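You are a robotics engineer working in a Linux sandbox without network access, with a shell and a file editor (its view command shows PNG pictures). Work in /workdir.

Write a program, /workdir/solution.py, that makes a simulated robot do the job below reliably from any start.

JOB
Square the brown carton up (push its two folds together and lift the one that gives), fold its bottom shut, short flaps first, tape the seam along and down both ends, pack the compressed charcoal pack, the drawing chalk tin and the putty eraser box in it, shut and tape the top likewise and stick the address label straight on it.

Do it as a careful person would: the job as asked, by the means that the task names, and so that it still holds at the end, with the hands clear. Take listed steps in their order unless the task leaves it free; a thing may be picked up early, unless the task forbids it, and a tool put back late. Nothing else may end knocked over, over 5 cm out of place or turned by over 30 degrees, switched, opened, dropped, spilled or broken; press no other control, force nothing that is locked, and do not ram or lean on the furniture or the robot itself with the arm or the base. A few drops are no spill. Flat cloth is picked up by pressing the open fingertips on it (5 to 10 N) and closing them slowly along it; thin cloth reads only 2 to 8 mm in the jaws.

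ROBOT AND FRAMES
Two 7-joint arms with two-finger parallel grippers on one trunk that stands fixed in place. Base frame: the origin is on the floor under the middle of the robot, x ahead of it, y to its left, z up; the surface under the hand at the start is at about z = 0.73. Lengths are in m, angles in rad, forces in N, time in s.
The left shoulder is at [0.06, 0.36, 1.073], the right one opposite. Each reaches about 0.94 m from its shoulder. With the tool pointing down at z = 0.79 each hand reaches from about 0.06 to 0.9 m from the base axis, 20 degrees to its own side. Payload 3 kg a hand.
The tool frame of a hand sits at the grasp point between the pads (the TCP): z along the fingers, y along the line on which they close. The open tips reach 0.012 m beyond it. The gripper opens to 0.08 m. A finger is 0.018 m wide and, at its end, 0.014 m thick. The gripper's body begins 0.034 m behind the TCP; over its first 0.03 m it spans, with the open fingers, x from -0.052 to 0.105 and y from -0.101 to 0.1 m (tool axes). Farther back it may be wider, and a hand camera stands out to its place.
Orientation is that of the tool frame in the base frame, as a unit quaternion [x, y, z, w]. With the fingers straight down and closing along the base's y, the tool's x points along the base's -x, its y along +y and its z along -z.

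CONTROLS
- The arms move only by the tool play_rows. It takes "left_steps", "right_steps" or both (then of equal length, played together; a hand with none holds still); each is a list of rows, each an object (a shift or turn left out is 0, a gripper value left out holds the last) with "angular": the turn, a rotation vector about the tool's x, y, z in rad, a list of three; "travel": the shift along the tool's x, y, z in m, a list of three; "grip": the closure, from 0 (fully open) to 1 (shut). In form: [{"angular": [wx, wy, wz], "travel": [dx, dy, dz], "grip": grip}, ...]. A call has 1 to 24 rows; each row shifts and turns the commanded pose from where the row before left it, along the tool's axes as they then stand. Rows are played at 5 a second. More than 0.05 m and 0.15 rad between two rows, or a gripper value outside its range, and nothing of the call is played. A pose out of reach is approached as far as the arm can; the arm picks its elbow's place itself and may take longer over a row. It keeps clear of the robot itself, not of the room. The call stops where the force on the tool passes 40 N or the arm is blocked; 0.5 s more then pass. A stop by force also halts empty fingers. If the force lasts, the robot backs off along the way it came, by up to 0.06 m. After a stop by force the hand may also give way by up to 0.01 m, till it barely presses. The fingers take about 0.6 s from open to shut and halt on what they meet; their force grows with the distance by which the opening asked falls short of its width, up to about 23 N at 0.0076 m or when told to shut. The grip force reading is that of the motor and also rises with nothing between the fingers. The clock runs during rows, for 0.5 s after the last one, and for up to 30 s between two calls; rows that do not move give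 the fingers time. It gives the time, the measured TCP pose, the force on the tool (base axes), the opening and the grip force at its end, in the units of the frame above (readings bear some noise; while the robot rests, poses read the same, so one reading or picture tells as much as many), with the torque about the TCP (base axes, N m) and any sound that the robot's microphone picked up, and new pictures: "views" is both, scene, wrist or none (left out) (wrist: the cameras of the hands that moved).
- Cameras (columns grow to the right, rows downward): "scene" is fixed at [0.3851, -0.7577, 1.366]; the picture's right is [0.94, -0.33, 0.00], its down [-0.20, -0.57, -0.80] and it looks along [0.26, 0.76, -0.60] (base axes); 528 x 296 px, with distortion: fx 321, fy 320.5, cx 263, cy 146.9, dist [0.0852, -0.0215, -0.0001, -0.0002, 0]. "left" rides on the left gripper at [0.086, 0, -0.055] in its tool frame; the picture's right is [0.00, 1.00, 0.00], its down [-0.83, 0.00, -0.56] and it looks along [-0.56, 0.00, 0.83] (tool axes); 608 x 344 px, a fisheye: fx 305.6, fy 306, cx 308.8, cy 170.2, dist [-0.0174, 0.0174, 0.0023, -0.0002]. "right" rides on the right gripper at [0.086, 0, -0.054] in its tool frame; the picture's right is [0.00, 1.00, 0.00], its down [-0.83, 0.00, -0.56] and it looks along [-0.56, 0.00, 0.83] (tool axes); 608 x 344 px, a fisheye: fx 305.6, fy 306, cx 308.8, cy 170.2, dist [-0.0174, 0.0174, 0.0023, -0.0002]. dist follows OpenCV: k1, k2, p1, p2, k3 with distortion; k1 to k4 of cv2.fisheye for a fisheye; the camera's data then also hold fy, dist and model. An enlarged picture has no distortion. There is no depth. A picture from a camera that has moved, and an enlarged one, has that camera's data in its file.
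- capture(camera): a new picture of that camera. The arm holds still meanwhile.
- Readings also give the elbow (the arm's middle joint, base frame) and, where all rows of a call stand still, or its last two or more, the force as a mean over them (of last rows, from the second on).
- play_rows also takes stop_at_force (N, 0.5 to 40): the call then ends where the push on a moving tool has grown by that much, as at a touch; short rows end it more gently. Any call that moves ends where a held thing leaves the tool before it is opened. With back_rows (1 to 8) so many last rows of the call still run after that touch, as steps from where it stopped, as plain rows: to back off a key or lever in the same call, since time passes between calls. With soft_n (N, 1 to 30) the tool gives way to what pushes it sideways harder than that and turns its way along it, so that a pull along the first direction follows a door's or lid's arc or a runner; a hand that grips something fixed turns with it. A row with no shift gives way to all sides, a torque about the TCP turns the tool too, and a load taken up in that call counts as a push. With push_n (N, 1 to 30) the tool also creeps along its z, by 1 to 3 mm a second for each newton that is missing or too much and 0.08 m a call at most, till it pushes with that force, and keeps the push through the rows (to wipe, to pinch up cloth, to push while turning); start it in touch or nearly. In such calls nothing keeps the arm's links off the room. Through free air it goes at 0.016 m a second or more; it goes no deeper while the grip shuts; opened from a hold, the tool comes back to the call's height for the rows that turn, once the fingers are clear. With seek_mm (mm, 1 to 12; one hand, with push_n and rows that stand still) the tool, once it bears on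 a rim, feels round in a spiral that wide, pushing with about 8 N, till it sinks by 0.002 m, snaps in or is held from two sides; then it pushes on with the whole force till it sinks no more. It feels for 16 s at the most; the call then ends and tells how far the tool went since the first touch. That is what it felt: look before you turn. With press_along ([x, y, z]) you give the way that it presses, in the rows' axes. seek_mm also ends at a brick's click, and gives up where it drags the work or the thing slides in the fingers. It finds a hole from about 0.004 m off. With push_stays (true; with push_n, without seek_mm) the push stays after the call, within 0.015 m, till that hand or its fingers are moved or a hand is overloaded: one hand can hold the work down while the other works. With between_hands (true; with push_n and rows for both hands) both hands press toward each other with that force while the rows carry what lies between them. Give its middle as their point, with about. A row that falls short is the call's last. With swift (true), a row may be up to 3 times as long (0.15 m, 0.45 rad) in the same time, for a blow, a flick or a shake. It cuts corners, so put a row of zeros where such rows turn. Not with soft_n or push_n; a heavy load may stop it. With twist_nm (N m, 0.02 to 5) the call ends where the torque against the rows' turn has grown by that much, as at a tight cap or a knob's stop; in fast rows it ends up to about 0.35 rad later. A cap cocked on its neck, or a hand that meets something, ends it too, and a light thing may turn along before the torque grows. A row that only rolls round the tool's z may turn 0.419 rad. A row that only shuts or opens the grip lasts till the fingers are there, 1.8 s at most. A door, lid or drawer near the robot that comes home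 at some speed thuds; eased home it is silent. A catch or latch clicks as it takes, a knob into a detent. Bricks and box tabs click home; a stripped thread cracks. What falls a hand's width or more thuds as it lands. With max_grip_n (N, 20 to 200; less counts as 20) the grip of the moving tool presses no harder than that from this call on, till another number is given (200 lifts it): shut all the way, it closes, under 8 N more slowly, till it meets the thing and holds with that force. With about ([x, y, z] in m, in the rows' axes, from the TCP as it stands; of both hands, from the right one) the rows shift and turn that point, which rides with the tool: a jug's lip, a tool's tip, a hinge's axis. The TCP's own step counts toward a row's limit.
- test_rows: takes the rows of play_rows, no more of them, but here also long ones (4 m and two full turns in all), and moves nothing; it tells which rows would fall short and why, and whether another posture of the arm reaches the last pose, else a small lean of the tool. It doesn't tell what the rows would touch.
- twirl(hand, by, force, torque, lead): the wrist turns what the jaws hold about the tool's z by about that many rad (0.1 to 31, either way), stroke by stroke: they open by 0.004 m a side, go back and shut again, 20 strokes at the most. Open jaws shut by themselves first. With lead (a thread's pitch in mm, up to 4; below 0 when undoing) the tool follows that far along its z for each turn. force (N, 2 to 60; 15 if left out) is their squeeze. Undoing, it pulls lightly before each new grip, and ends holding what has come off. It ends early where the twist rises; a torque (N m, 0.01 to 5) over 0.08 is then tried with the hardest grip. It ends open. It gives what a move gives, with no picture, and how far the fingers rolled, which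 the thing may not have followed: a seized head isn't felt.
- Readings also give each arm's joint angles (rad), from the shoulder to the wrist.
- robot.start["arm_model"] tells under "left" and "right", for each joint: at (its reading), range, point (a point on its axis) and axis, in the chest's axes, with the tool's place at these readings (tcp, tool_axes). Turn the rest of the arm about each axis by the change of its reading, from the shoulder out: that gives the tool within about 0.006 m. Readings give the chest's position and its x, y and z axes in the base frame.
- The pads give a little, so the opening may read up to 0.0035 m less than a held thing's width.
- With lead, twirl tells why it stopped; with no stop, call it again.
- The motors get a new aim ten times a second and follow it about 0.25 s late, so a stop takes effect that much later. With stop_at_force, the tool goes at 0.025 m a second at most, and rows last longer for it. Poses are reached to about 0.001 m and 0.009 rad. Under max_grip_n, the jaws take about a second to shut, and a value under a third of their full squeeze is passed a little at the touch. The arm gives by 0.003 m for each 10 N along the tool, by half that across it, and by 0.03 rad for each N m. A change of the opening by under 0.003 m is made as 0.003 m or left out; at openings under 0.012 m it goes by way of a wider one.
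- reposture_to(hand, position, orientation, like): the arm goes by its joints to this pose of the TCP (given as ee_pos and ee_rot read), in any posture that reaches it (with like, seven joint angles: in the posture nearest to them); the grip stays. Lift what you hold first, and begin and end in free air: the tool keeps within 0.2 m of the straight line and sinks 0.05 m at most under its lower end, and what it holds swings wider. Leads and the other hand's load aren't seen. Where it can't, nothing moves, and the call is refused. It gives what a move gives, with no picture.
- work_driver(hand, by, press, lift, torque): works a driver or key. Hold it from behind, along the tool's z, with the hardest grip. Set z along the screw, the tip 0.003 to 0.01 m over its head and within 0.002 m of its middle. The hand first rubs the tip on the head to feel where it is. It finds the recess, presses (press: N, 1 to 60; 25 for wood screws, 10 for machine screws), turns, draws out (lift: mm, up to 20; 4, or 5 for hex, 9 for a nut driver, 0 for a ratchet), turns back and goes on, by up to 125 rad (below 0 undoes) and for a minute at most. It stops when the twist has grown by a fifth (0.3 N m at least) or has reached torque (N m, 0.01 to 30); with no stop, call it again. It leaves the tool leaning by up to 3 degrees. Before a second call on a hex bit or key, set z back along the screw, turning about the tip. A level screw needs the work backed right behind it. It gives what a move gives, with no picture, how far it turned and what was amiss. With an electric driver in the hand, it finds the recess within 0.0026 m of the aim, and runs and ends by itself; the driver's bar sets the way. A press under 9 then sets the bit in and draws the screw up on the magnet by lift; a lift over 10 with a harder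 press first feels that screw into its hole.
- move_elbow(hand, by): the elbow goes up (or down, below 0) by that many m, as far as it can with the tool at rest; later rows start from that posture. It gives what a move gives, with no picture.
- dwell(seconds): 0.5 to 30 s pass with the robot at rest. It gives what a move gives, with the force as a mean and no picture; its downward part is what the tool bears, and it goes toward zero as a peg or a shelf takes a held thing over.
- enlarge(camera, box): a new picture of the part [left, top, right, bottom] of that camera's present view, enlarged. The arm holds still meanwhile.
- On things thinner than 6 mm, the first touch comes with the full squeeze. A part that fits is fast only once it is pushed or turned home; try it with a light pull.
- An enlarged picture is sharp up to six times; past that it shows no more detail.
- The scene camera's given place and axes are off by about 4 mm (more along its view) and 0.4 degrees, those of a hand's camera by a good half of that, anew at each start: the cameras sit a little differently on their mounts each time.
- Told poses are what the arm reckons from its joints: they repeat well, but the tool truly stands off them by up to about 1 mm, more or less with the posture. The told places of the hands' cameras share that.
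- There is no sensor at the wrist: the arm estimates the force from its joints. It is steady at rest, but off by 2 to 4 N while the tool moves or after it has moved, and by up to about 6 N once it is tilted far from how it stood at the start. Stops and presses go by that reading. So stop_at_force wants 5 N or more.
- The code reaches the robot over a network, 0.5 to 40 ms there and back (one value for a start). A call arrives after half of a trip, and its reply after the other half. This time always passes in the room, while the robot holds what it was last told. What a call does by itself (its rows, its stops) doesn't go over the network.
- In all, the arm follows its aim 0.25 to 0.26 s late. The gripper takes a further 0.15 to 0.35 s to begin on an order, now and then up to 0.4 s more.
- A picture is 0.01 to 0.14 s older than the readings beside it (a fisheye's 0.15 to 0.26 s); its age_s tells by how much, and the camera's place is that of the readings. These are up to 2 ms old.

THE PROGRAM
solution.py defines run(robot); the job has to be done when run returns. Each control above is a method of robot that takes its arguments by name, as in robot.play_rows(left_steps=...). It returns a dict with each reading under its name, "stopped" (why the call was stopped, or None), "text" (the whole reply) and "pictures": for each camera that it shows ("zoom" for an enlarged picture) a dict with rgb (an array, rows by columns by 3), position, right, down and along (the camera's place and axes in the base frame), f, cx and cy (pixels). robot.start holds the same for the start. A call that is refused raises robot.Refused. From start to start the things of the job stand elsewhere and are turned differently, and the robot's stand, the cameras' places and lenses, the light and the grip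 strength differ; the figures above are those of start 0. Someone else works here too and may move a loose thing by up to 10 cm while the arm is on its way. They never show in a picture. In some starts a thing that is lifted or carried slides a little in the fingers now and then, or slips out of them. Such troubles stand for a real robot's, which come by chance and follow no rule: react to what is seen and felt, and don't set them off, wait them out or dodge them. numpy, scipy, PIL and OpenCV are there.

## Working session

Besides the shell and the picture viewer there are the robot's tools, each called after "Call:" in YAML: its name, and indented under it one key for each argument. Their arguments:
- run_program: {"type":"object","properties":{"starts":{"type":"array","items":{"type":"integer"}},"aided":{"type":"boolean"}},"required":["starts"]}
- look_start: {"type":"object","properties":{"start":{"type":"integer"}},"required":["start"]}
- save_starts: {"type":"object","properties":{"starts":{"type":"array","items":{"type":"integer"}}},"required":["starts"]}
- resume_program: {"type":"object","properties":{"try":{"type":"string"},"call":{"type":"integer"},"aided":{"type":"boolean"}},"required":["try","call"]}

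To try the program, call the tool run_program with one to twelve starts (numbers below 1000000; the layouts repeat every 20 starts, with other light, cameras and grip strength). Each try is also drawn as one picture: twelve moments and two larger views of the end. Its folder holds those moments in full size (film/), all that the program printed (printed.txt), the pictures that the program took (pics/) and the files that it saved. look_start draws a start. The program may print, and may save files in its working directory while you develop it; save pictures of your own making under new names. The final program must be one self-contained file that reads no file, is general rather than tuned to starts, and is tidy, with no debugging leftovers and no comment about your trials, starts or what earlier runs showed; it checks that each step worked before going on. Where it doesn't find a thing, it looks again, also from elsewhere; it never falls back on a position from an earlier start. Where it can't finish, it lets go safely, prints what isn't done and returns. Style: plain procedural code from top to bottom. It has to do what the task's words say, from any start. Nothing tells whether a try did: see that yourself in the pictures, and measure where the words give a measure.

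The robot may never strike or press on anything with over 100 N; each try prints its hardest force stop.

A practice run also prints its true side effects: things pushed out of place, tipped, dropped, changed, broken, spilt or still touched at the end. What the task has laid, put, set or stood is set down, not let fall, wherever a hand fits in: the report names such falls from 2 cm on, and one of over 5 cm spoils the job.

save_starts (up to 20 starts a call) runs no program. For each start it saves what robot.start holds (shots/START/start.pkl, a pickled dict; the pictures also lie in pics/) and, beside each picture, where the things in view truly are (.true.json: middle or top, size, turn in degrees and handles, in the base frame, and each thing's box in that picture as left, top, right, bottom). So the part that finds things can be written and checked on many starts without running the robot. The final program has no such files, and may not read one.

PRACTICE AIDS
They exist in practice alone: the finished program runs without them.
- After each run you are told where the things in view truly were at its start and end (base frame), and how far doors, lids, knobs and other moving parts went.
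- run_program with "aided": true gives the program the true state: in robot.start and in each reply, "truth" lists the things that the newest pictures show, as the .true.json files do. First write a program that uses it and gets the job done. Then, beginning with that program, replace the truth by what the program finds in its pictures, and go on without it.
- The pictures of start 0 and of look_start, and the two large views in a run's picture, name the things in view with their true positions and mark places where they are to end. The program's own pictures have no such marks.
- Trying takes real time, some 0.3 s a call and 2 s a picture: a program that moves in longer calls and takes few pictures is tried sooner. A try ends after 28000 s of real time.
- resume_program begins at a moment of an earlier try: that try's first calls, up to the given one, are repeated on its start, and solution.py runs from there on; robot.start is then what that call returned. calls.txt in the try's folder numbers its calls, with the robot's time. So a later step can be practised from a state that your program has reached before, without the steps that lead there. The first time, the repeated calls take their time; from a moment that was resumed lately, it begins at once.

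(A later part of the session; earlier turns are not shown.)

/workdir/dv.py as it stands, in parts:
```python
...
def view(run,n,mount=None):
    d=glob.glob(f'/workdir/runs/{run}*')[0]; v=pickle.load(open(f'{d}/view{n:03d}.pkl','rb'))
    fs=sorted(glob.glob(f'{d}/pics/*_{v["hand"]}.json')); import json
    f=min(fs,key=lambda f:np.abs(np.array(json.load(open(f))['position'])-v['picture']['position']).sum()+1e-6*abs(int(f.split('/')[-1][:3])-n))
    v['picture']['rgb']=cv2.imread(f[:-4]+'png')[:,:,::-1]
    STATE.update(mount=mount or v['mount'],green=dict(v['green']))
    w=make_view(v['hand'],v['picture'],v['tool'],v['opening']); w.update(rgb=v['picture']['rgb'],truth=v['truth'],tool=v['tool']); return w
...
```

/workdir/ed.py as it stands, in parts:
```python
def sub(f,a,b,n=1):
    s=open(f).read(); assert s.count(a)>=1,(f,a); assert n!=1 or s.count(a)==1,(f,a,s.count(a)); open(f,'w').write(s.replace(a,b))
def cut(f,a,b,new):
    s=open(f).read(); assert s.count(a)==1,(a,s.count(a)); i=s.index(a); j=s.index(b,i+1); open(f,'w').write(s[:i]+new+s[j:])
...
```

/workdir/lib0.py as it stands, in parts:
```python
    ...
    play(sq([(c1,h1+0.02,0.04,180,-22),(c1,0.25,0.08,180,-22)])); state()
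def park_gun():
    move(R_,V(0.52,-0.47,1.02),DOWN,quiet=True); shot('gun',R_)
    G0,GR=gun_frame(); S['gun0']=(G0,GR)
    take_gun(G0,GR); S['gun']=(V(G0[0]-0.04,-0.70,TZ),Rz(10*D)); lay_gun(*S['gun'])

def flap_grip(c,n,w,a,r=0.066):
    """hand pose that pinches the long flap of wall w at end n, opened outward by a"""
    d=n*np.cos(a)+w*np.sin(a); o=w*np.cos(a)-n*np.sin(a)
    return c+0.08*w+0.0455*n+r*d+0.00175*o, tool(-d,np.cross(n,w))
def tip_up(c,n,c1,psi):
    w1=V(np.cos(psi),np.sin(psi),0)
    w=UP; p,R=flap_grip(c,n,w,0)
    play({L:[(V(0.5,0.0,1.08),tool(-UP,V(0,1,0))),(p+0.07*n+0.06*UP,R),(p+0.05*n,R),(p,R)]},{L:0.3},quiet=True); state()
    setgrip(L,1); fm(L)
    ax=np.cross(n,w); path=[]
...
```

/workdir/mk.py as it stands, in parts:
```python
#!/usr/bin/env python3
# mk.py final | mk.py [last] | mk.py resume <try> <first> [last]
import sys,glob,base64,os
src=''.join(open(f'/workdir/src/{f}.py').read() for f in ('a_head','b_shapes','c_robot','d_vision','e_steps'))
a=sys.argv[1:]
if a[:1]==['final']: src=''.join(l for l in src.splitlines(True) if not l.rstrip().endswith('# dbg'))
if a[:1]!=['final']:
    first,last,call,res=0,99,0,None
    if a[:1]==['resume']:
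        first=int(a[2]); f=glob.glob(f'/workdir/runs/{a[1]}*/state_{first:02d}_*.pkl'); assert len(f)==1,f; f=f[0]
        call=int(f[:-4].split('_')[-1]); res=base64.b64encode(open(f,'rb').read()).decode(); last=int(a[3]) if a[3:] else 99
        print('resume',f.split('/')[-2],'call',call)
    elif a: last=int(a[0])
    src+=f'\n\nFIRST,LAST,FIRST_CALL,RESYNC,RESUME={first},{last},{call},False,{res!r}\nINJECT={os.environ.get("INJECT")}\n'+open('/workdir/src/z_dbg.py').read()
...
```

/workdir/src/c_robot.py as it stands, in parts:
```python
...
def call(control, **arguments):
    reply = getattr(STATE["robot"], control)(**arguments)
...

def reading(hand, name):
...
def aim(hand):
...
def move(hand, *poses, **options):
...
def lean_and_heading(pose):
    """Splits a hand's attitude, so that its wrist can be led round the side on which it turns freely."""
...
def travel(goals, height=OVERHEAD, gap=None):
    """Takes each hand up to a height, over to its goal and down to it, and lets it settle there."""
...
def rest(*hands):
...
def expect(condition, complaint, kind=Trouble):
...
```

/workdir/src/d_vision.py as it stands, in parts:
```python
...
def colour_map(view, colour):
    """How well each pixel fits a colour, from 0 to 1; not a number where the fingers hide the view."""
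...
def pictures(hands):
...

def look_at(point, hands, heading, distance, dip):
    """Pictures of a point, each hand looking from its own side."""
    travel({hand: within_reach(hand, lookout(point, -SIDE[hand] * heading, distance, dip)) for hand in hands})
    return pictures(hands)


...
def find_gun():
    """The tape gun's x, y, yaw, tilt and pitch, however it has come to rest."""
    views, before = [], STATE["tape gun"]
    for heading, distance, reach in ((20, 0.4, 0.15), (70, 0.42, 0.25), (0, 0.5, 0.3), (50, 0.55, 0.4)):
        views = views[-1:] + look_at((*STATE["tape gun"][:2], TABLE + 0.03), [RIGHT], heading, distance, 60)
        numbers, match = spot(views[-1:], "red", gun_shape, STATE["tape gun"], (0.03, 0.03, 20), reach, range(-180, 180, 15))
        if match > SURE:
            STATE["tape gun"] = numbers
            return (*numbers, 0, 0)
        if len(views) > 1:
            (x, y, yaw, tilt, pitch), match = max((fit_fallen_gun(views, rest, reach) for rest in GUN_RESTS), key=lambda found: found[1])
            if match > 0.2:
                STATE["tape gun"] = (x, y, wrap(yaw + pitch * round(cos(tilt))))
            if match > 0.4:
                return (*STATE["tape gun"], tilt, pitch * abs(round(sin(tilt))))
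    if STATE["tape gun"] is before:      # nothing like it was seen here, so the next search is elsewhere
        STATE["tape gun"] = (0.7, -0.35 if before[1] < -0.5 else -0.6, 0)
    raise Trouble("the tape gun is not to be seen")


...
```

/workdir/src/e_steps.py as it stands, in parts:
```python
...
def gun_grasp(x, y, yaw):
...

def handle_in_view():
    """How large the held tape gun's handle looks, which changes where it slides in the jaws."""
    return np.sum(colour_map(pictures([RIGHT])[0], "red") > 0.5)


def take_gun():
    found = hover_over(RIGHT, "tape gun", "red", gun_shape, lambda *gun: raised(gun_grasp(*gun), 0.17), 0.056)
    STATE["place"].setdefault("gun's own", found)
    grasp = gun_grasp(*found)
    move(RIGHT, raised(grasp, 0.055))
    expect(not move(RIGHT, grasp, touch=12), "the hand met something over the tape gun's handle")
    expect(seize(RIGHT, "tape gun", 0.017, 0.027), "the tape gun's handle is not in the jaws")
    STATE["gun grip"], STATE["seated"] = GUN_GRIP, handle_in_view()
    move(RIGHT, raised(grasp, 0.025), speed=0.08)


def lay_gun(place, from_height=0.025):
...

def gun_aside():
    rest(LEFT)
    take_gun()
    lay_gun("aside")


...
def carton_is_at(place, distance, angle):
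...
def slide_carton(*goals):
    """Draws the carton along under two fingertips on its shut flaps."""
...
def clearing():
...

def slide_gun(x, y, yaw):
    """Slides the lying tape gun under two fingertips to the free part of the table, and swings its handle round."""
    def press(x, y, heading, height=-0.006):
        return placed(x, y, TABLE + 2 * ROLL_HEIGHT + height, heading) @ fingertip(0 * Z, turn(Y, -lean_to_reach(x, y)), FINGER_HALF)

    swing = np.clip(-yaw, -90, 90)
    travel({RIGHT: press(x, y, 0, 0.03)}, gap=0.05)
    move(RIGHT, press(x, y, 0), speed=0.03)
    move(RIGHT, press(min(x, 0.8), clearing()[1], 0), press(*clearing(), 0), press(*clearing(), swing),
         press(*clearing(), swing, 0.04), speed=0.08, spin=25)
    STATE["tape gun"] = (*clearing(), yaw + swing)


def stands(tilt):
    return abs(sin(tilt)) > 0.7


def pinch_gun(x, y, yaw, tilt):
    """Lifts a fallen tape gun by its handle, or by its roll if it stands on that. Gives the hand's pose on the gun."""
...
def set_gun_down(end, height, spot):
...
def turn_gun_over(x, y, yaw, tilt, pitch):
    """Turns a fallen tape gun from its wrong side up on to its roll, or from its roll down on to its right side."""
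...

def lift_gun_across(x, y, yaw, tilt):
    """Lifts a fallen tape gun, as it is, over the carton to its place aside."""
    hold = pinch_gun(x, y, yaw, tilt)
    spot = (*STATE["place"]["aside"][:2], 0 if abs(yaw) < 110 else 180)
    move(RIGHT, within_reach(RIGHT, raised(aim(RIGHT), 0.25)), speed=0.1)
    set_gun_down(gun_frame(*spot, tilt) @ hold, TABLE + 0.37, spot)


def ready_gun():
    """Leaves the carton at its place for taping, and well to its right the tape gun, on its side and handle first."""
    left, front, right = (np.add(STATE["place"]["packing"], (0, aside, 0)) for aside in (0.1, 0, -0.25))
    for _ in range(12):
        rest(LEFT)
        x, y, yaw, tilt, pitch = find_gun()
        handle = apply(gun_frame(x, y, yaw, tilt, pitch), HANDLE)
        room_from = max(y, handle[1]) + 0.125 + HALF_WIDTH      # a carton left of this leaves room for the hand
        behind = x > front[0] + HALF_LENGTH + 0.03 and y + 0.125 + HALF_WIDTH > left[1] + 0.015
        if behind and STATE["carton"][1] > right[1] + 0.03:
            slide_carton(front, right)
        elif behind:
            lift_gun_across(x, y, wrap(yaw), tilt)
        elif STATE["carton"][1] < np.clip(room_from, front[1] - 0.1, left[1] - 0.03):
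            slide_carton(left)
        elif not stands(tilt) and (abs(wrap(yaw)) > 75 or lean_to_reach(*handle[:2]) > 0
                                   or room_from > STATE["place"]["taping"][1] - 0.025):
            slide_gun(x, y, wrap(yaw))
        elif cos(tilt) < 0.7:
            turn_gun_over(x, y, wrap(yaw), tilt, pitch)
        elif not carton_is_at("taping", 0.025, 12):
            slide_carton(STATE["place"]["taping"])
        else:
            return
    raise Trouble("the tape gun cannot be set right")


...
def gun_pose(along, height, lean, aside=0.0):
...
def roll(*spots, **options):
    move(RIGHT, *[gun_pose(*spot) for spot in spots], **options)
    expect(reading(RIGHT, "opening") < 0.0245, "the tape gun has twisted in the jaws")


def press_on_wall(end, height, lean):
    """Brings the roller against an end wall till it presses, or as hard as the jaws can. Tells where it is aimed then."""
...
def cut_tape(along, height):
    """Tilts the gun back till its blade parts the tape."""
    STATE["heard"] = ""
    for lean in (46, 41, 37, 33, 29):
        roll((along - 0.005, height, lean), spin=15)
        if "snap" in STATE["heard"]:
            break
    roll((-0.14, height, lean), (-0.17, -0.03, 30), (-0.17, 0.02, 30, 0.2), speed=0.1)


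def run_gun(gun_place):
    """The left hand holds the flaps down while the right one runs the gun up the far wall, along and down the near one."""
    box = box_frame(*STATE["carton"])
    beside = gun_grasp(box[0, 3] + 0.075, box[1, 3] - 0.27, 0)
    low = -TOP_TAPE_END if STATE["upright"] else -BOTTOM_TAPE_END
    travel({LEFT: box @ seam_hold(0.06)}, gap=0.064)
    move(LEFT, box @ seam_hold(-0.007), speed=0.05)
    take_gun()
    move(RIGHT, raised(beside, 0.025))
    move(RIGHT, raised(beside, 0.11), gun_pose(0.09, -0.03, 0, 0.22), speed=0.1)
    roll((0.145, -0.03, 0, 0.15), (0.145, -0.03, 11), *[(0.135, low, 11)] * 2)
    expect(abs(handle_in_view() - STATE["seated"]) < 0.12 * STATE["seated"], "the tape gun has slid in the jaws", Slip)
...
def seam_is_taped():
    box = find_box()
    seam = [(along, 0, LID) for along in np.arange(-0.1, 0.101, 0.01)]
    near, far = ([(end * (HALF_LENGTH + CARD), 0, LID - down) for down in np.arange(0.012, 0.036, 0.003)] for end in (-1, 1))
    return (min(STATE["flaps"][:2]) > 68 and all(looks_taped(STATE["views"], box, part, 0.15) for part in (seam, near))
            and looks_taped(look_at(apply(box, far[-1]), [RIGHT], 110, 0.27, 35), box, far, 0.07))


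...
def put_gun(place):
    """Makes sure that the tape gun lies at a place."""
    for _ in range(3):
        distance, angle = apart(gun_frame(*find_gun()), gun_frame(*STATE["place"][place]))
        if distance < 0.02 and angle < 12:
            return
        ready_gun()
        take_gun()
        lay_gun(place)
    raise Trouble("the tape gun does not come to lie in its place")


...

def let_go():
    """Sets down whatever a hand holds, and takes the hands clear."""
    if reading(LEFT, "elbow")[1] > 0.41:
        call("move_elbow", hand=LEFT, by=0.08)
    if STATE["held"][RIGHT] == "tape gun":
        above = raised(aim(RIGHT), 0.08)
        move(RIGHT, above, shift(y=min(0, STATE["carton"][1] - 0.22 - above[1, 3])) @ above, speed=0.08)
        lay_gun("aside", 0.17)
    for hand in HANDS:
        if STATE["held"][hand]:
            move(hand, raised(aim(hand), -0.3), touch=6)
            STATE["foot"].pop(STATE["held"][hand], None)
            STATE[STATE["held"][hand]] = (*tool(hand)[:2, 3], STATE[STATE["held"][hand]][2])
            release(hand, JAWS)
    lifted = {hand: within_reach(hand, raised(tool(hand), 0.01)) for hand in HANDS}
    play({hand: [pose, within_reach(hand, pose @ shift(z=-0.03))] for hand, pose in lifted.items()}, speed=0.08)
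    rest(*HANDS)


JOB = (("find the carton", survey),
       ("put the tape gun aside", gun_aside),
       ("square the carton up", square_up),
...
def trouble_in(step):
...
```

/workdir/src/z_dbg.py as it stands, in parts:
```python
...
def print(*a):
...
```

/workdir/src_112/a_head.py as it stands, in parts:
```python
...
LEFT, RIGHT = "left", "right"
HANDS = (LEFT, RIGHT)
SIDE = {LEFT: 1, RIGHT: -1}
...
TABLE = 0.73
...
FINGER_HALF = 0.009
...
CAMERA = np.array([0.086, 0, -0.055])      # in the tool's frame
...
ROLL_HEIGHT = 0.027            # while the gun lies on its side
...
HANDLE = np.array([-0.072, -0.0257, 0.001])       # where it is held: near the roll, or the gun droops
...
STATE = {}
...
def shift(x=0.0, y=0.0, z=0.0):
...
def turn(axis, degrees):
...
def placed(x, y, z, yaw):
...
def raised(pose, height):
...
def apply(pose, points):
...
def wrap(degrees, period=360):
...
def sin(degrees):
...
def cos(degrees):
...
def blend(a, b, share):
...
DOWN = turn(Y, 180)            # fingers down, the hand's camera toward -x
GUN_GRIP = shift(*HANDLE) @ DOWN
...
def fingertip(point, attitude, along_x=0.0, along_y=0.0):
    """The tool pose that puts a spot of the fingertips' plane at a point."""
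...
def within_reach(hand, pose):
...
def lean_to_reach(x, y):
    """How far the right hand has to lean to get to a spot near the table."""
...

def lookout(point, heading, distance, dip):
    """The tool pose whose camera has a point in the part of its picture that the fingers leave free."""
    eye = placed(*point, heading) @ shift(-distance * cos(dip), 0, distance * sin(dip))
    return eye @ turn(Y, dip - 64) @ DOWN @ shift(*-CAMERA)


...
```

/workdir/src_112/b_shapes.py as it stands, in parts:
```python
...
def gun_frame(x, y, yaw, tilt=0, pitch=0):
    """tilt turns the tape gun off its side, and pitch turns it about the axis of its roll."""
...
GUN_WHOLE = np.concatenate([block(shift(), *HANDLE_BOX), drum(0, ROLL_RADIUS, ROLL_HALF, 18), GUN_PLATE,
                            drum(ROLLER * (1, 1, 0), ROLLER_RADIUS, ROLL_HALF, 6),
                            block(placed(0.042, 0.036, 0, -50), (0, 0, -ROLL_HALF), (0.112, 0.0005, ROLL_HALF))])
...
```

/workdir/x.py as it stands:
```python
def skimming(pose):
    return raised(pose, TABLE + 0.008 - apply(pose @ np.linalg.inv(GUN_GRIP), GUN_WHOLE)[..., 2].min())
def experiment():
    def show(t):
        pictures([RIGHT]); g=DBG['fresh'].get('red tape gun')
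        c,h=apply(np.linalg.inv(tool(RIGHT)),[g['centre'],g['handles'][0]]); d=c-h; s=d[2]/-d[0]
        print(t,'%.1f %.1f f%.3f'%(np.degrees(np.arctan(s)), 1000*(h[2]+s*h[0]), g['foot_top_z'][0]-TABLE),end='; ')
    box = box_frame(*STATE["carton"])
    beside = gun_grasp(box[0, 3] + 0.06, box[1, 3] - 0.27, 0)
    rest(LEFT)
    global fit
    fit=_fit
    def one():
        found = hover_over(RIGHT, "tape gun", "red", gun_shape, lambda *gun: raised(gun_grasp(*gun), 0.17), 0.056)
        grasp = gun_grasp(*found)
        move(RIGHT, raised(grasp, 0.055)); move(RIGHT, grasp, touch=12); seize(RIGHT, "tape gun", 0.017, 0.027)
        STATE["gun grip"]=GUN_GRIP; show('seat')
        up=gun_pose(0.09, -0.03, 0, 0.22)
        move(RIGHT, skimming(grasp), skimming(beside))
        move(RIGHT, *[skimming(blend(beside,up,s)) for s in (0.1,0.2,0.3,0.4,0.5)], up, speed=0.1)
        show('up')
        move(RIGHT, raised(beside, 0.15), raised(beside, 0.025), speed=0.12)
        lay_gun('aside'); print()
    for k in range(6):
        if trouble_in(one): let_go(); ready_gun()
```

```bash
cd /workdir && cp -r src src_121 && cat ed.py && python3 - <<'E'
from ed import *
# far look with roll
sub(A,'''def lookout(point, heading, distance, dip):
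    """The tool pose whose camera has a point in the part of its picture that the fingers leave free."""
    eye = placed(*point, heading) @ shift(-distance * cos(dip), 0, distance * sin(dip))
    return eye @ turn(Y, dip - 64) @ DOWN @ shift(*-CAMERA)''',
'''def lookout(point, heading, distance, dip, bank):
    """The tool pose whose camera has a point in the part of its picture that the fingers leave free."""
    eye = placed(*point, heading) @ turn(Y, dip) @ shift(-distance) @ turn(X, bank)
    return eye @ turn(Y, -64) @ DOWN @ shift(*-CAMERA)''')
sub(D,'''def look_at(point, hands, heading, distance, dip):''','''def look_at(point, hands, heading, distance, dip, bank=0):''')
sub(D,'''lookout(point, -SIDE[hand] * heading, distance, dip))''','''lookout(point, -SIDE[hand] * heading, distance, dip, bank))''')
sub(S,'''[RIGHT], 110, 0.27, 35), box''','''[RIGHT], 110, 0.27, 35, -25), box''')
# handle measurement, low carry
cut(S,'def handle_in_view():','def take_gun():','''def skimming(pose):
    """The pose at the height where the held tape gun just clears the table, so that it cannot droop far."""
    return raised(pose, TABLE + 0.006 - apply(pose @ np.linalg.inv(GUN_GRIP), GUN_WHOLE)[..., 2].min())


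def handle_widths():
    """How wide the held tape gun's handle looks near its butt and near the jaws."""
    bands = np.array_split(colour_map(pictures([RIGHT])[0], "red") > 0.5, 5)
    return np.array([bands[0].sum(), bands[3].sum()]) + 1


def allow_for_droop():
    butt, neck = STATE["seated"] / handle_widths()      # their distances from the camera, as shares of what they were
    print("DROOP", round(butt, 2), round(neck, 2), round(29 * (1 - butt), 1))  # dbg
    expect(0.73 < butt < 1.1 and neck < 1.15, "the tape gun has slid in the jaws", Slip)
    STATE["gun grip"] = shift(*HANDLE) @ turn(Y, 29 * (butt - 1)) @ DOWN


''')
sub(S,'''    STATE["gun grip"], STATE["seated"] = GUN_GRIP, handle_in_view()
    move(RIGHT, raised(grasp, 0.025), speed=0.08)
''','''    STATE["gun grip"] = GUN_GRIP
''')
sub(S,'''def gun_aside():
    rest(LEFT)
    take_gun()
    lay_gun("aside")
''','''def move_gun(place):
    rest(LEFT)
    take_gun()
    move(RIGHT, raised(aim(RIGHT), 0.025), speed=0.08)
    lay_gun(place)
''')
sub(S,'("put the tape gun aside", gun_aside)','("put the tape gun aside", lambda: move_gun("aside"))')
sub(S,'''        ready_gun()
        take_gun()
        lay_gun(place)
''','''        ready_gun()
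        move_gun(place)
''')
cut(S,'''    take_gun()
    move(RIGHT, raised(beside, 0.025))''','''    STATE["heard"] = ""
    wall = press_on_wall(1''','''    take_gun()
    STATE["seated"], upright = handle_widths(), gun_pose(0.09, -0.03, 11, 0.22)
    move(RIGHT, skimming(aim(RIGHT)), skimming(beside))
    move(RIGHT, *[skimming(blend(beside, upright, share)) for share in (0.1, 0.2, 0.3, 0.4, 0.5)], upright, speed=0.1)
    roll((0.145, -0.03, 11, 0.15), (0.145, -0.03, 11), *[(0.135, low, 11)] * 2)
    allow_for_droop()
    roll((0.135, low, 11))
''')
sub(S,'gun_grasp(box[0, 3] + 0.075, box[1, 3] - 0.27, 0)','gun_grasp(box[0, 3] + 0.065, box[1, 3] - 0.27, 0)')
sub(S,'reading(RIGHT, "opening") < 0.0245','reading(RIGHT, "opening") < 0.0255')
# sliding and turning the fallen gun
cut(S,'def slide_gun(x, y, yaw):','def stands(tilt):','''def slide_gun(x, y, yaw):
    """Slides the lying tape gun under two fingertips to the free part of the table."""
    def press(x, y, height=-0.004):
        return fingertip((x, y, TABLE + 2 * ROLL_HEIGHT + height), turn(Y, -lean_to_reach(x, y)), FINGER_HALF)

    travel({RIGHT: press(x, y, 0.03)}, gap=0.05)
    move(RIGHT, press(x, y), speed=0.02)
    move(RIGHT, press(min(x, 0.8), clearing()[1]), press(*clearing()), press(*clearing(), 0.04), speed=0.08, spin=25)
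    STATE["tape gun"] = (*clearing(), yaw)


''')
cut(S,'def lift_gun_across(','def ready_gun():','''def lift_gun(x, y, yaw, tilt, spot, height):
    """Takes a fallen tape gun to a spot at that height over the table, with the same side up."""
    hold = pinch_gun(x, y, yaw, tilt)
    move(RIGHT, within_reach(RIGHT, raised(aim(RIGHT), TABLE + height - aim(RIGHT)[2, 3])), speed=0.1)
    set_gun_down(gun_frame(*spot, tilt) @ hold, TABLE + height, spot)


''')
cut(S,'''        if behind and STATE["carton"][1] > right[1] + 0.03:''','''        elif not carton_is_at("taping", 0.025, 12):''','''        awkward = not stands(tilt) and (abs(yaw) > 75 or lean_to_reach(*handle[:2]) > 0
                                        or room_from > STATE["place"]["taping"][1] - 0.025)
        if behind and STATE["carton"][1] > right[1] + 0.03:
            slide_carton(front, right)
        elif behind:
            lift_gun(x, y, yaw, tilt, (*STATE["place"]["aside"][:2], 0 if abs(yaw) < 110 else 180), 0.37)
        elif STATE["carton"][1] < np.clip(room_from, front[1] - 0.1, left[1] - 0.03):
            slide_carton(left)
        elif awkward and np.linalg.norm(clearing() - (x, y)) > 0.05:
            slide_gun(x, y, yaw)
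        elif awkward:
            lift_gun(x, y, yaw, tilt, (*clearing(), 0 if abs(yaw) < 110 else 80 * np.sign(yaw)), 0.07)
        elif cos(tilt) < 0.7:
            turn_gun_over(x, y, yaw, tilt, pitch)
''')
sub(D,'''            STATE["tape gun"] = numbers
            return (*numbers, 0, 0)''','''            STATE["tape gun"] = (*numbers[:2], wrap(numbers[2]))
            return (*STATE["tape gun"], 0, 0)''')
# letting go
cut(S,'def let_go():','''    for hand in HANDS:
        if STATE["held"][hand]:''','''def park_gun():
    """Takes a held tape gun up and clear of the carton, and lays it aside."""
    if STATE["held"][RIGHT] == "tape gun":
        above = raised(aim(RIGHT), 0.08)
        clear = shift(y=min(0, STATE["carton"][1] - 0.22 - above[1, 3])) @ above
        move(RIGHT, within_reach(RIGHT, above), within_reach(RIGHT, clear), speed=0.08)
        lay_gun("aside", 0.17)


def let_go():
    """Sets down whatever a hand holds, and takes the hands clear."""
    if reading(LEFT, "elbow")[1] > 0.41:
        call("move_elbow", hand=LEFT, by=0.08)
''')
sub(S,'''        for _ in range(3):
            if not trouble_in(let_go):
                break
''','''        for remedy in (park_gun, let_go):
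            for _ in range(3):
                if not trouble_in(remedy):
                    break
''')
E
python3 mk.py 99; cat > t37.py <<'E'
from dv import *
for r,ns in (('111_start115',(138,143)),('121_start139',(142,147)),('121_start143',(139,144)),('121_start143',(387,392)),('121_start143',(498,503)),('121_start143',(587,592)),('121_start145',(142,147)),('121_start134',(143,148)),('121_start136',(141,146)),('111_start118',(138,143)),('111_start119',(139,144))):
    w=[]
    for n in ns:
        b=np.array_split(colour_map(view(r,n),'red')>0.5,5); w.append(np.array([b[0].sum(),b[3].sum()])+1)
    print(r,w[0],(w[0]/w[1]).round(2),round(29*(1-w[0][0]/w[1][0]),1))
E
python3 t37.py
python3 - <<'E'
import sys; sys.path.insert(0,'/workdir')
exec(''.join(open(f'/workdir/src/{f}.py').read() for f in ('a_head','b_shapes','c_robot')))
np.set_printoptions(precision=3,suppress=True)
for cx,cy in ((0.62,-0.17),(0.62,-0.24),(0.662,-0.17),(0.662,-0.24)):
  for h in (0.063,0.143):
    for bank in (0,-25):
        p=(cx+0.1135,cy,TABLE+h); T=within_reach(RIGHT,lookout(p,110,0.27,35,bank)); eye=apply(T,CAMERA)
        body=apply(T,[(x,y,z) for x in (-0.025,0.025) for y in (-0.1,0.1) for z in (-0.034,-0.1)])
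        print(cx,cy,h,bank,'eye beyond %.3f'%(eye[0]-p[0]),'tcp',T[:3,3],'body max x',body[body[:,0].argmax()],'lean',lean_and_heading(T))
E
```

```text
def sub(f,a,b,n=1):
    s=open(f).read(); assert s.count(a)>=1,(f,a); assert n!=1 or s.count(a)==1,(f,a,s.count(a)); open(f,'w').write(s.replace(a,b))
def cut(f,a,b,new):
    s=open(f).read(); assert s.count(a)==1,(a,s.count(a)); i=s.index(a); j=s.index(b,i+1); open(f,'w').write(s[:i]+new+s[j:])
A,B,C,D,S=('/workdir/src/%s.py'%n for n in ('a_head','b_shapes','c_robot','d_vision','e_steps'))
111_start115 [10943  5232] [1.6  1.35] -17.4
121_start139 [11502  5311] [0.64 1.65] 10.4
121_start143 [11606  5864] [0.86 0.96] 4.2
121_start143 [11263  5737] [0.82 0.95] 5.3
121_start143 [11326  5766] [0.76 0.91] 6.9
121_start143 [11330  5800] [1.65 1.47] -18.8
121_start145 [11321  4895] [1.33 1.35] -9.6
121_start134 [9998 4368] [0.77 0.99] 6.6
121_start136 [11556  5648] [1.   1.06] 0.0
111_start118 [10456  4477] [1.   1.02] -0.1
111_start119 [10160  4374] [1.   0.99] -0.0
0.62 -0.17 0.063 0 eye beyond 0.076 tcp [ 0.774 -0.282  0.941] body max x [ 0.892 -0.314  1.017] lean (array([27.251,  9.919, -0.   ]), np.float64(110.0))
0.62 -0.17 0.063 -25 eye beyond 0.076 tcp [ 0.754 -0.292  0.937] body max x [ 0.847 -0.273  0.99 ] lean (array([32.757, -0.013,  0.   ]), np.float64(129.75510066403908))
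0.62 -0.17 0.143 0 eye beyond 0.076 tcp [ 0.774 -0.282  1.021] body max x [ 0.892 -0.314  1.097] lean (array([27.251,  9.919, -0.   ]), np.float64(110.0))
0.62 -0.17 0.143 -25 eye beyond 0.076 tcp [ 0.754 -0.292  1.017] body max x [ 0.847 -0.273  1.07 ] lean (array([32.757, -0.013,  0.   ]), np.float64(129.75510066403908))
0.62 -0.24 0.063 0 eye beyond 0.076 tcp [ 0.774 -0.352  0.941] body max x [ 0.892 -0.384  1.017] lean (array([27.251,  9.919, -0.   ]), np.float64(110.0))
0.62 -0.24 0.063 -25 eye beyond 0.076 tcp [ 0.754 -0.362  0.937] body max x [ 0.847 -0.343  0.99 ] lean (array([32.757, -0.013,  0.   ]), np.float64(129.75510066403908))
0.62 -0.24 0.143 0 eye beyond 0.076 tcp [ 0.774 -0.352  1.021] body max x [ 0.892 -0.384  1.097] lean (array([27.251,  9.919, -0.   ]), np.float64(110.0))
0.62 -0.24 0.143 -25 eye beyond 0.076 tcp [ 0.754 -0.362  1.017] body max x [ 0.847 -0.343  1.07 ] lean (array([32.757, -0.013,  0.   ]), np.float64(129.75510066403908))
0.662 -0.17 0.063 0 eye beyond 0.053 tcp [ 0.794 -0.282  0.941] body max x [ 0.912 -0.314  1.017] lean (array([27.251,  9.919, -0.   ]), np.float64(110.0))
0.662 -0.17 0.063 -25 eye beyond 0.076 tcp [ 0.796 -0.292  0.937] body max x [ 0.889 -0.273  0.99 ] lean (array([32.757, -0.013,  0.   ]), np.float64(129.75510066403908))
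0.662 -0.17 0.143 0 eye beyond 0.044 tcp [ 0.785 -0.281  1.021] body max x [ 0.903 -0.313  1.097] lean (array([27.251,  9.919, -0.   ]), np.float64(110.0))
0.662 -0.17 0.143 -25 eye beyond 0.076 tcp [ 0.796 -0.292  1.017] body max x [ 0.889 -0.273  1.07 ] lean (array([32.757, -0.013,  0.   ]), np.float64(129.75510066403908))
0.662 -0.24 0.063 0 eye beyond 0.049 tcp [ 0.79  -0.349  0.941] body max x [ 0.908 -0.381  1.017] lean (array([27.251,  9.919, -0.   ]), np.float64(110.0))
0.662 -0.24 0.063 -25 eye beyond 0.076 tcp [ 0.796 -0.362  0.937] body max x [ 0.889 -0.343  0.99 ] lean (array([32.757, -0.013,  0.   ]), np.float64(129.75510066403908))
0.662 -0.24 0.143 0 eye beyond 0.040 tcp [ 0.78  -0.348  1.021] body max x [ 0.898 -0.38   1.097] lean (array([27.251,  9.919, -0.   ]), np.float64(110.0))
0.662 -0.24 0.143 -25 eye beyond 0.076 tcp [ 0.796 -0.362  1.017] body max x [ 0.889 -0.343  1.07 ] lean (array([32.757, -0.013,  0.   ]), np.float64(129.75510066403908))
```

```bash
cd /workdir && python3 - <<'E'
from ed import *
sub(S,'''    STATE["gun grip"] = GUN_GRIP
''','')
sub(S,'''    STATE["seated"], upright = handle_widths(), gun_pose(0.09, -0.03, 11, 0.22)
''','''    STATE["gun grip"], seated = GUN_GRIP, handle_widths()
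    upright = gun_pose(0.09, -0.03, 11, 0.22)
''')
sub(S,'def allow_for_droop():','def allow_for_droop(seated):')
sub(S,'STATE["seated"] / handle_widths()','seated / handle_widths()')
sub(S,'    allow_for_droop()\n','    allow_for_droop(seated)\n')
E
python3 mk.py 99
```

```text
(no output)
```

Call:
run_program:
  starts: [142,143,134,139,203,146]
  aided: true

```text
start 142: the program ran to its end; ended at 797 s after 442 calls; force stops 0; side effects: none; picture: runs/125_start142/film.png
truly, at the start (base frame, m): brown carton middle [0.698, -0.082, 0.732], turned -92.0 degrees; compressed charcoal pack middle [0.607, 0.13, 0.76], turned 88.0 degrees; brown carton inside top [0.658, -0.081, 0.813], turned -92.0 degrees; drawing chalk tin middle [0.696, 0.112, 0.759], turned 88.0 degrees; putty eraser box middle [0.69, 0.227, 0.765], turned 178.0 degrees; address label middle [0.818, 0.123, 0.805], turned -85.0 degrees; brown carton back bottom flap middle [0.607, -0.24, 0.741], turned to 0.0 degrees (shut 90.0, open 0.0); brown carton right bottom flap middle [0.61, -0.27, 0.735], turned to -0.0 degrees (shut 90.0, open 0.0); brown carton front bottom flap middle [0.611, -0.08, 0.732], turned to 0.0 degrees (shut 90.0, open 0.0); brown carton left bottom flap middle [0.616, -0.05, 0.738], turned to 0.0 degrees (shut 90.0, open 0.0); order board middle [0.653, 0.158, 0.746], turned 88.0 degrees; brown carton back wall middle [0.693, -0.242, 0.741], turned to 178.0 degrees (shut 90.0, open 0.0); brown carton right wall middle [0.693, -0.272, 0.735], turned to 2.0 degrees (shut 90.0, open 0.0); brown carton left wall middle [0.699, -0.052, 0.738], turned to 2.0 degrees (shut 90.0, open 0.0); brown carton back top flap middle [0.78, -0.244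, 0.741], turned to 0.0 degrees (shut 90.0, open 0.0); brown carton right top flap middle [0.775, -0.274, 0.735], turned to -0.0 degrees (shut 90.0, open 0.0)
truly, at the end (base frame, m): brown carton middle [0.661, -0.253, 0.777], turned 180.0 degrees; address label middle [0.649, -0.132, 0.825], turned -90.0 degrees; order board middle [0.659, 0.159, 0.746], turned 88.0 degrees; brown carton back top flap middle [0.654, -0.13, 0.823], turned to 90.3 degrees (shut 90.0, open 0.0); brown carton back wall middle [0.654, -0.089, 0.777], turned to 92.3 degrees (shut 90.0, open 0.0); brown carton right top flap middle [0.586, -0.17, 0.819], turned to 90.0 degrees (shut 90.0, open 0.0)
truly, parts that move: brown carton back bottom flap turns from 90 (shut) to 0 (open) degrees: 0 at the start, -2.4 to 90.3 on the way, 90 at the end; brown carton right bottom flap turns from 90 (shut) to 0 (open) degrees: -0 at the start, -0 to 151.5 on the way, 89.7 at the end; brown carton front bottom flap turns from 90 (shut) to 0 (open) degrees: 0 at the start, 0 to 90.3 on the way, 90 at the end; brown carton left bottom flap turns from 90 (shut) to 0 (open) degrees: 0 at the start, 0 to 148.1 on the way, 89.7 at the end; brown carton back wall turns from 90 (shut) to 0 (open) degrees: 178 at the start, 45 to 178 on the way, 92.3 at the end; brown carton right wall turns from 90 (shut) to 0 (open) degrees: 2 at the start, 2 to 135 on the way, 87.7 at the end; brown carton left wall turns from 90 (shut) to 0 (open) degrees: 2 at the start, 2 to 135 on the way, 87.7 at the end; brown carton back top flap turns from 90 (shut) to 0 (open) degrees: 0 at the start, -84.2 to 90.3 on the way, 90.3 at the end
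[20 #442] The carton is packed, taped and labelled.
[20 #442] end #442 t797 cpu 20

start 143: the program ran to its end; ended at 944 s after 539 calls; force stops 1, the hardest at 40 N; side effects: none; picture: runs/125_start143/film.png
truly, at the start (base frame, m): brown carton middle [0.541, -0.174, 0.732], turned -82.0 degrees; compressed charcoal pack middle [0.55, 0.145, 0.76], turned -88.0 degrees; brown carton inside top [0.502, -0.179, 0.813], turned -82.0 degrees; drawing chalk tin middle [0.459, 0.157, 0.759], turned -88.0 degrees; putty eraser box middle [0.473, 0.043, 0.765], turned 2.0 degrees; address label middle [0.663, 0.122, 0.805], turned -104.0 degrees; order board middle [0.506, 0.114, 0.746], turned -88.0 degrees; brown carton front bottom flap middle [0.456, -0.186, 0.732], turned to 0.0 degrees (shut 90.0, open 0.0); brown carton left bottom flap middle [0.455, -0.156, 0.738], turned to 0.0 degrees (shut 90.0, open 0.0); brown carton back bottom flap middle [0.478, -0.344, 0.741], turned to 0.0 degrees (shut 90.0, open 0.0); brown carton left wall middle [0.537, -0.144, 0.738], turned to 2.0 degrees (shut 90.0, open 0.0); brown carton back wall middle [0.564, -0.332, 0.741], turned to 178.0 degrees (shut 90.0, open 0.0); label feeder middle [0.688, 0.115, 0.767], turned -104.0 degrees; brown carton left top flap middle [0.618, -0.132, 0.738], turned to 0.0 degrees (shut 90.0, open 0.0); brown carton front top flap middle [0.627, -0.162, 0.732], turned to 0.0 degrees (shut 90.0, open 0.0); brown carton back top flap middle [0.649, -0.32, 0.741], turned to 0.0 degrees (shut 90.0, open 0.0)
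truly, at the end (base frame, m): brown carton middle [0.624, -0.293, 0.777], turned 180.0 degrees; address label middle [0.617, -0.171, 0.825], turned -90.0 degrees; order board middle [0.506, 0.114, 0.746], turned -88.0 degrees; red tape gun middle [0.599, -0.517, 0.759], turned 13.0 degrees; label feeder middle [0.688, 0.115, 0.767], turned -104.0 degrees
truly, parts that move: brown carton front bottom flap turns from 90 (shut) to 0 (open) degrees: 0 at the start, -0.2 to 90.3 on the way, 90 at the end; brown carton left bottom flap turns from 90 (shut) to 0 (open) degrees: 0 at the start, 0 to 153.9 on the way, 89.7 at the end; brown carton back bottom flap turns from 90 (shut) to 0 (open) degrees: 0 at the start, -2.4 to 90.3 on the way, 90 at the end; brown carton left wall turns from 90 (shut) to 0 (open) degrees: 2 at the start, 2 to 135 on the way, 89.3 at the end; brown carton back wall turns from 90 (shut) to 0 (open) degrees: 178 at the start, 45 to 178 on the way, 90.7 at the end; brown carton left top flap turns from 90 (shut) to 0 (open) degrees: 0 at the start, 0 to 152.6 on the way, 91.8 at the end; brown carton front top flap turns from 90 (shut) to 0 (open) degrees: 0 at the start, -85.3 to 90.3 on the way, 90.2 at the end; brown carton back top flap turns from 90 (shut) to 0 (open) degrees: 0 at the start, -85 to 90.3 on the way, 90.3 at the end
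[2 #41] Trouble: stopped in row 3 (left hand): the force on the tool passed its limit at 40 N (the readings are from after the stop); the commanded pose is now the measur
[10 #271] Trouble: the charcoal pack slipped out of the jaws
[16 #491] Trouble: a pose is out of reach
[20 #539] The carton is packed, taped and labelled.
[20 #539] end #539 t944 cpu 24

start 134: the program ran to its end; ended at 1028 s after 589 calls; force stops 0; side effects: none; picture: runs/125_start134/film.png
truly, at the start (base frame, m): brown carton middle [0.643, -0.105, 0.732], turned -90.0 degrees; compressed charcoal pack middle [0.626, 0.267, 0.76], turned -90.0 degrees; brown carton inside top [0.603, -0.105, 0.813], turned -90.0 degrees; drawing chalk tin middle [0.536, 0.282, 0.759], turned -90.0 degrees; putty eraser box middle [0.546, 0.167, 0.765], turned 0.0 degrees; address label middle [0.76, 0.14, 0.805], turned -90.0 degrees; brown carton back bottom flap middle [0.557, -0.265, 0.741], turned to 0.0 degrees (shut 90.0, open 0.0); brown carton back wall middle [0.643, -0.265, 0.741], turned to 178.0 degrees (shut 90.0, open 0.0); brown carton front bottom flap middle [0.557, -0.105, 0.732], turned to 0.0 degrees (shut 90.0, open 0.0); brown carton left bottom flap middle [0.561, -0.075, 0.738], turned to 0.0 degrees (shut 90.0, open 0.0); order board middle [0.581, 0.237, 0.746], turned -90.0 degrees; brown carton left wall middle [0.643, -0.075, 0.738], turned to 2.0 degrees (shut 90.0, open 0.0); brown carton back top flap middle [0.729, -0.265, 0.741], turned to 0.0 degrees (shut 90.0, open 0.0); brown carton front top flap middle [0.729, -0.105, 0.732], turned to 0.0 degrees (shut 90.0, open 0.0); brown carton left top flap middle [0.725, -0.075, 0.738], turned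 to 0.0 degrees (shut 90.0, open 0.0); red tape gun middle [0.674, -0.496, 0.759], turned 10.0 degrees
truly, at the end (base frame, m): brown carton middle [0.622, -0.253, 0.777], turned 179.0 degrees; address label middle [0.615, -0.131, 0.825], turned -91.0 degrees; order board middle [0.581, 0.237, 0.746], turned -90.0 degrees; red tape gun middle [0.674, -0.497, 0.759], turned 11.0 degrees; brown carton back top flap middle [0.619, -0.13, 0.823], turned to 90.3 degrees (shut 90.0, open 0.0); brown carton back wall middle [0.62, -0.089, 0.777], turned to 91.6 degrees (shut 90.0, open 0.0); brown carton right top flap middle [0.55, -0.169, 0.818], turned to 91.3 degrees (shut 90.0, open 0.0)
truly, parts that move: brown carton back bottom flap turns from 90 (shut) to 0 (open) degrees: 0 at the start, -2.2 to 90.3 on the way, 90 at the end; brown carton back wall turns from 90 (shut) to 0 (open) degrees: 178 at the start, 45 to 178 on the way, 91.6 at the end; brown carton front bottom flap turns from 90 (shut) to 0 (open) degrees: 0 at the start, 0 to 90.3 on the way, 90 at the end; brown carton left bottom flap turns from 90 (shut) to 0 (open) degrees: 0 at the start, 0 to 149 on the way, 89.7 at the end; brown carton left wall turns from 90 (shut) to 0 (open) degrees: 2 at the start, 2 to 135 on the way, 88.4 at the end; brown carton back top flap turns from 90 (shut) to 0 (open) degrees: 0 at the start, -84.9 to 90.3 on the way, 90.3 at the end; brown carton front top flap turns from 90 (shut) to 0 (open) degrees: 0 at the start, -85.7 to 90.3 on the way, 90.2 at the end; brown carton left top flap turns from 90 (shut) to 0 (open) degrees: 0 at the start, 0 to 153.8 on the way, 90 at the end
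[6 #187] Trouble: the tape does not cover the seam and both ends
[10 #317] Trouble: the charcoal pack slipped out of the jaws
[20 #589] The carton is packed, taped and labelled.
[20 #589] end #589 t1028 cpu 24

start 139: the program ran to its end; ended at 863 s after 485 calls; force stops 0; side effects: none; picture: runs/125_start139/film.png
truly, at the start (base frame, m): brown carton middle [0.646, -0.05, 0.732], turned -98.0 degrees; compressed charcoal pack middle [0.65, 0.236, 0.76], turned -93.0 degrees; brown carton inside top [0.607, -0.044, 0.813], turned -98.0 degrees; drawing chalk tin middle [0.561, 0.256, 0.759], turned -93.0 degrees; putty eraser box middle [0.564, 0.141, 0.765], turned -3.0 degrees; address label middle [0.762, 0.181, 0.805], turned -85.0 degrees; order board middle [0.603, 0.209, 0.746], turned -93.0 degrees; brown carton back bottom flap middle [0.539, -0.197, 0.741], turned to 0.0 degrees (shut 90.0, open 0.0); brown carton back wall middle [0.625, -0.208, 0.741], turned to 178.0 degrees (shut 90.0, open 0.0); brown carton front bottom flap middle [0.56, -0.038, 0.732], turned to 0.0 degrees (shut 90.0, open 0.0); brown carton left bottom flap middle [0.568, -0.009, 0.738], turned to 0.0 degrees (shut 90.0, open 0.0); label feeder middle [0.788, 0.183, 0.767], turned -85.0 degrees; brown carton back top flap middle [0.71, -0.219, 0.741], turned to 0.0 degrees (shut 90.0, open 0.0); brown carton left wall middle [0.65, -0.02, 0.738], turned to 2.0 degrees (shut 90.0, open 0.0); brown carton front top flap middle [0.731, -0.061, 0.732], turned to 0.0 degrees (shut 90.0, open 0.0); brown carton left top flap middle [0.731, -0.031, 0.738], turned to 0.0 degrees (shut 90.0, open 0.0)
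truly, at the end (base frame, m): brown carton middle [0.624, -0.252, 0.777], turned 180.0 degrees; address label middle [0.616, -0.13, 0.825], turned -90.0 degrees; order board middle [0.603, 0.209, 0.746], turned -93.0 degrees; brown carton back top flap middle [0.62, -0.129, 0.823], turned to 90.3 degrees (shut 90.0, open 0.0); brown carton back wall middle [0.621, -0.088, 0.777], turned to 91.4 degrees (shut 90.0, open 0.0); brown carton right top flap middle [0.551, -0.169, 0.819], turned to 90.4 degrees (shut 90.0, open 0.0); red tape gun middle [0.698, -0.435, 0.759], turned 7.0 degrees
truly, parts that move: brown carton back bottom flap turns from 90 (shut) to 0 (open) degrees: 0 at the start, -2.3 to 90.3 on the way, 90 at the end; brown carton back wall turns from 90 (shut) to 0 (open) degrees: 178 at the start, 45 to 178 on the way, 91.4 at the end; brown carton front bottom flap turns from 90 (shut) to 0 (open) degrees: 0 at the start, 0 to 90.3 on the way, 90 at the end; brown carton left bottom flap turns from 90 (shut) to 0 (open) degrees: 0 at the start, 0 to 149.2 on the way, 89.7 at the end; brown carton back top flap turns from 90 (shut) to 0 (open) degrees: 0 at the start, -83.2 to 90.3 on the way, 90.3 at the end; brown carton left wall turns from 90 (shut) to 0 (open) degrees: 2 at the start, 2 to 135 on the way, 88.6 at the end; brown carton front top flap turns from 90 (shut) to 0 (open) degrees: 0 at the start, -85.7 to 90.3 on the way, 90.2 at the end; brown carton left top flap turns from 90 (shut) to 0 (open) degrees: 0 at the start, 0 to 147.5 on the way, 90 at the end
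[20 #485] The carton is packed, taped and labelled.
[20 #485] end #485 t863 cpu 20

start 203: the program ran to its end; ended at 858 s after 485 calls; force stops 0; side effects: none; picture: runs/125_start203/film.png
truly, at the start (base frame, m): brown carton middle [0.541, -0.174, 0.732], turned -82.0 degrees; compressed charcoal pack middle [0.55, 0.145, 0.76], turned -88.0 degrees; brown carton inside top [0.502, -0.179, 0.813], turned -82.0 degrees; drawing chalk tin middle [0.459, 0.157, 0.759], turned -88.0 degrees; putty eraser box middle [0.473, 0.043, 0.765], turned 2.0 degrees; address label middle [0.663, 0.122, 0.805], turned -104.0 degrees; label feeder middle [0.688, 0.115, 0.767], turned -104.0 degrees; brown carton back wall middle [0.564, -0.332, 0.741], turned to 178.0 degrees (shut 90.0, open 0.0); brown carton back top flap middle [0.649, -0.32, 0.741], turned to 0.0 degrees (shut 90.0, open 0.0); brown carton back bottom flap middle [0.478, -0.344, 0.741], turned to 0.0 degrees (shut 90.0, open 0.0); order board middle [0.506, 0.114, 0.746], turned -88.0 degrees; brown carton left wall middle [0.537, -0.144, 0.738], turned to 2.0 degrees (shut 90.0, open 0.0); brown carton front top flap middle [0.627, -0.162, 0.732], turned to 0.0 degrees (shut 90.0, open 0.0); brown carton front bottom flap middle [0.456, -0.186, 0.732], turned to 0.0 degrees (shut 90.0, open 0.0); brown carton left top flap middle [0.618, -0.132, 0.738], turned to 0.0 degrees (shut 90.0, open 0.0); brown carton left bottom flap middle [0.455, -0.156, 0.738], turned to 0.0 degrees (shut 90.0, open 0.0)
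truly, at the end (base frame, m): brown carton middle [0.623, -0.293, 0.777], turned 180.0 degrees; address label middle [0.614, -0.172, 0.826], turned -91.0 degrees; order board middle [0.506, 0.114, 0.746], turned -88.0 degrees; red tape gun middle [0.599, -0.519, 0.759], turned 13.0 degrees; label feeder middle [0.688, 0.115, 0.767], turned -104.0 degrees
truly, parts that move: brown carton back wall turns from 90 (shut) to 0 (open) degrees: 178 at the start, 45 to 178 on the way, 92.2 at the end; brown carton back top flap turns from 90 (shut) to 0 (open) degrees: 0 at the start, -84.9 to 90.3 on the way, 90.3 at the end; brown carton back bottom flap turns from 90 (shut) to 0 (open) degrees: 0 at the start, -2.4 to 90.3 on the way, 90 at the end; brown carton left wall turns from 90 (shut) to 0 (open) degrees: 2 at the start, 2 to 135 on the way, 87.8 at the end; brown carton front top flap turns from 90 (shut) to 0 (open) degrees: 0 at the start, -86.3 to 90.3 on the way, 90.2 at the end; brown carton front bottom flap turns from 90 (shut) to 0 (open) degrees: 0 at the start, -0.4 to 90.3 on the way, 90 at the end; brown carton left top flap turns from 90 (shut) to 0 (open) degrees: 0 at the start, 0 to 148.6 on the way, 90 at the end; brown carton left bottom flap turns from 90 (shut) to 0 (open) degrees: 0 at the start, 0 to 147.1 on the way, 89.7 at the end
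[16 #437] Trouble: a pose is out of reach
[20 #485] The carton is packed, taped and labelled.
[20 #485] end #485 t858 cpu 20

start 146: the program ran to its end; ended at 859 s after 477 calls; force stops 0; side effects: none; picture: runs/125_start146/film.png
truly, at the start (base frame, m): brown carton middle [0.562, -0.218, 0.732], turned -10.0 degrees; compressed charcoal pack middle [0.501, 0.088, 0.76], turned 84.0 degrees; brown carton inside top [0.555, -0.257, 0.813], turned -10.0 degrees; drawing chalk tin middle [0.589, 0.064, 0.759], turned 84.0 degrees; putty eraser box middle [0.59, 0.179, 0.765], turned 174.0 degrees; address label middle [0.724, 0.109, 0.805], turned -96.0 degrees; brown carton left bottom flap middle [0.518, -0.294, 0.738], turned to 0.0 degrees (shut 90.0, open 0.0); brown carton left wall middle [0.532, -0.213, 0.738], turned to 2.0 degrees (shut 90.0, open 0.0); brown carton front bottom flap middle [0.547, -0.303, 0.732], turned to 0.0 degrees (shut 90.0, open 0.0); brown carton left top flap middle [0.546, -0.132, 0.738], turned to 0.0 degrees (shut 90.0, open 0.0); brown carton front top flap middle [0.576, -0.133, 0.732], turned to 0.0 degrees (shut 90.0, open 0.0); label feeder middle [0.75, 0.106, 0.767], turned -96.0 degrees; order board middle [0.548, 0.113, 0.746], turned 84.0 degrees; brown carton back bottom flap middle [0.705, -0.33, 0.741], turned to 0.0 degrees (shut 90.0, open 0.0); brown carton back wall middle [0.719, -0.245, 0.741], turned to 178.0 degrees (shut 90.0, open 0.0); brown carton back top flap middle [0.734, -0.16, 0.741], turned to 0.0 degrees (shut 90.0, open 0.0)
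truly, at the end (base frame, m): brown carton middle [0.628, -0.298, 0.777], turned -180.0 degrees; address label middle [0.616, -0.178, 0.825], turned -89.0 degrees; order board middle [0.555, 0.113, 0.746], turned 85.0 degrees; red tape gun middle [0.645, -0.546, 0.759], turned -8.0 degrees; label feeder middle [0.75, 0.106, 0.767], turned -96.0 degrees; brown carton front top flap middle [0.628, -0.258, 0.823], turned to 90.2 degrees (shut 90.0, open 0.0)
truly, parts that move: brown carton left bottom flap turns from 90 (shut) to 0 (open) degrees: 0 at the start, 0 to 150.8 on the way, 89.7 at the end; brown carton left wall turns from 90 (shut) to 0 (open) degrees: 2 at the start, 2 to 135 on the way, 87.6 at the end; brown carton front bottom flap turns from 90 (shut) to 0 (open) degrees: 0 at the start, -0.2 to 90 on the way, 90 at the end; brown carton left top flap turns from 90 (shut) to 0 (open) degrees: 0 at the start, 0 to 151.4 on the way, 91.4 at the end; brown carton front top flap turns from 90 (shut) to 0 (open) degrees: 0 at the start, -86.3 to 90.3 on the way, 90.2 at the end; brown carton back bottom flap turns from 90 (shut) to 0 (open) degrees: 0 at the start, -2.5 to 90 on the way, 90 at the end; brown carton back wall turns from 90 (shut) to 0 (open) degrees: 178 at the start, 45 to 178 on the way, 92.4 at the end; brown carton back top flap turns from 90 (shut) to 0 (open) degrees: 0 at the start, -84.9 to 90.4 on the way, 90.3 at the end
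[20 #477] The carton is packed, taped and labelled.
[20 #477] end #477 t859 cpu 21
```

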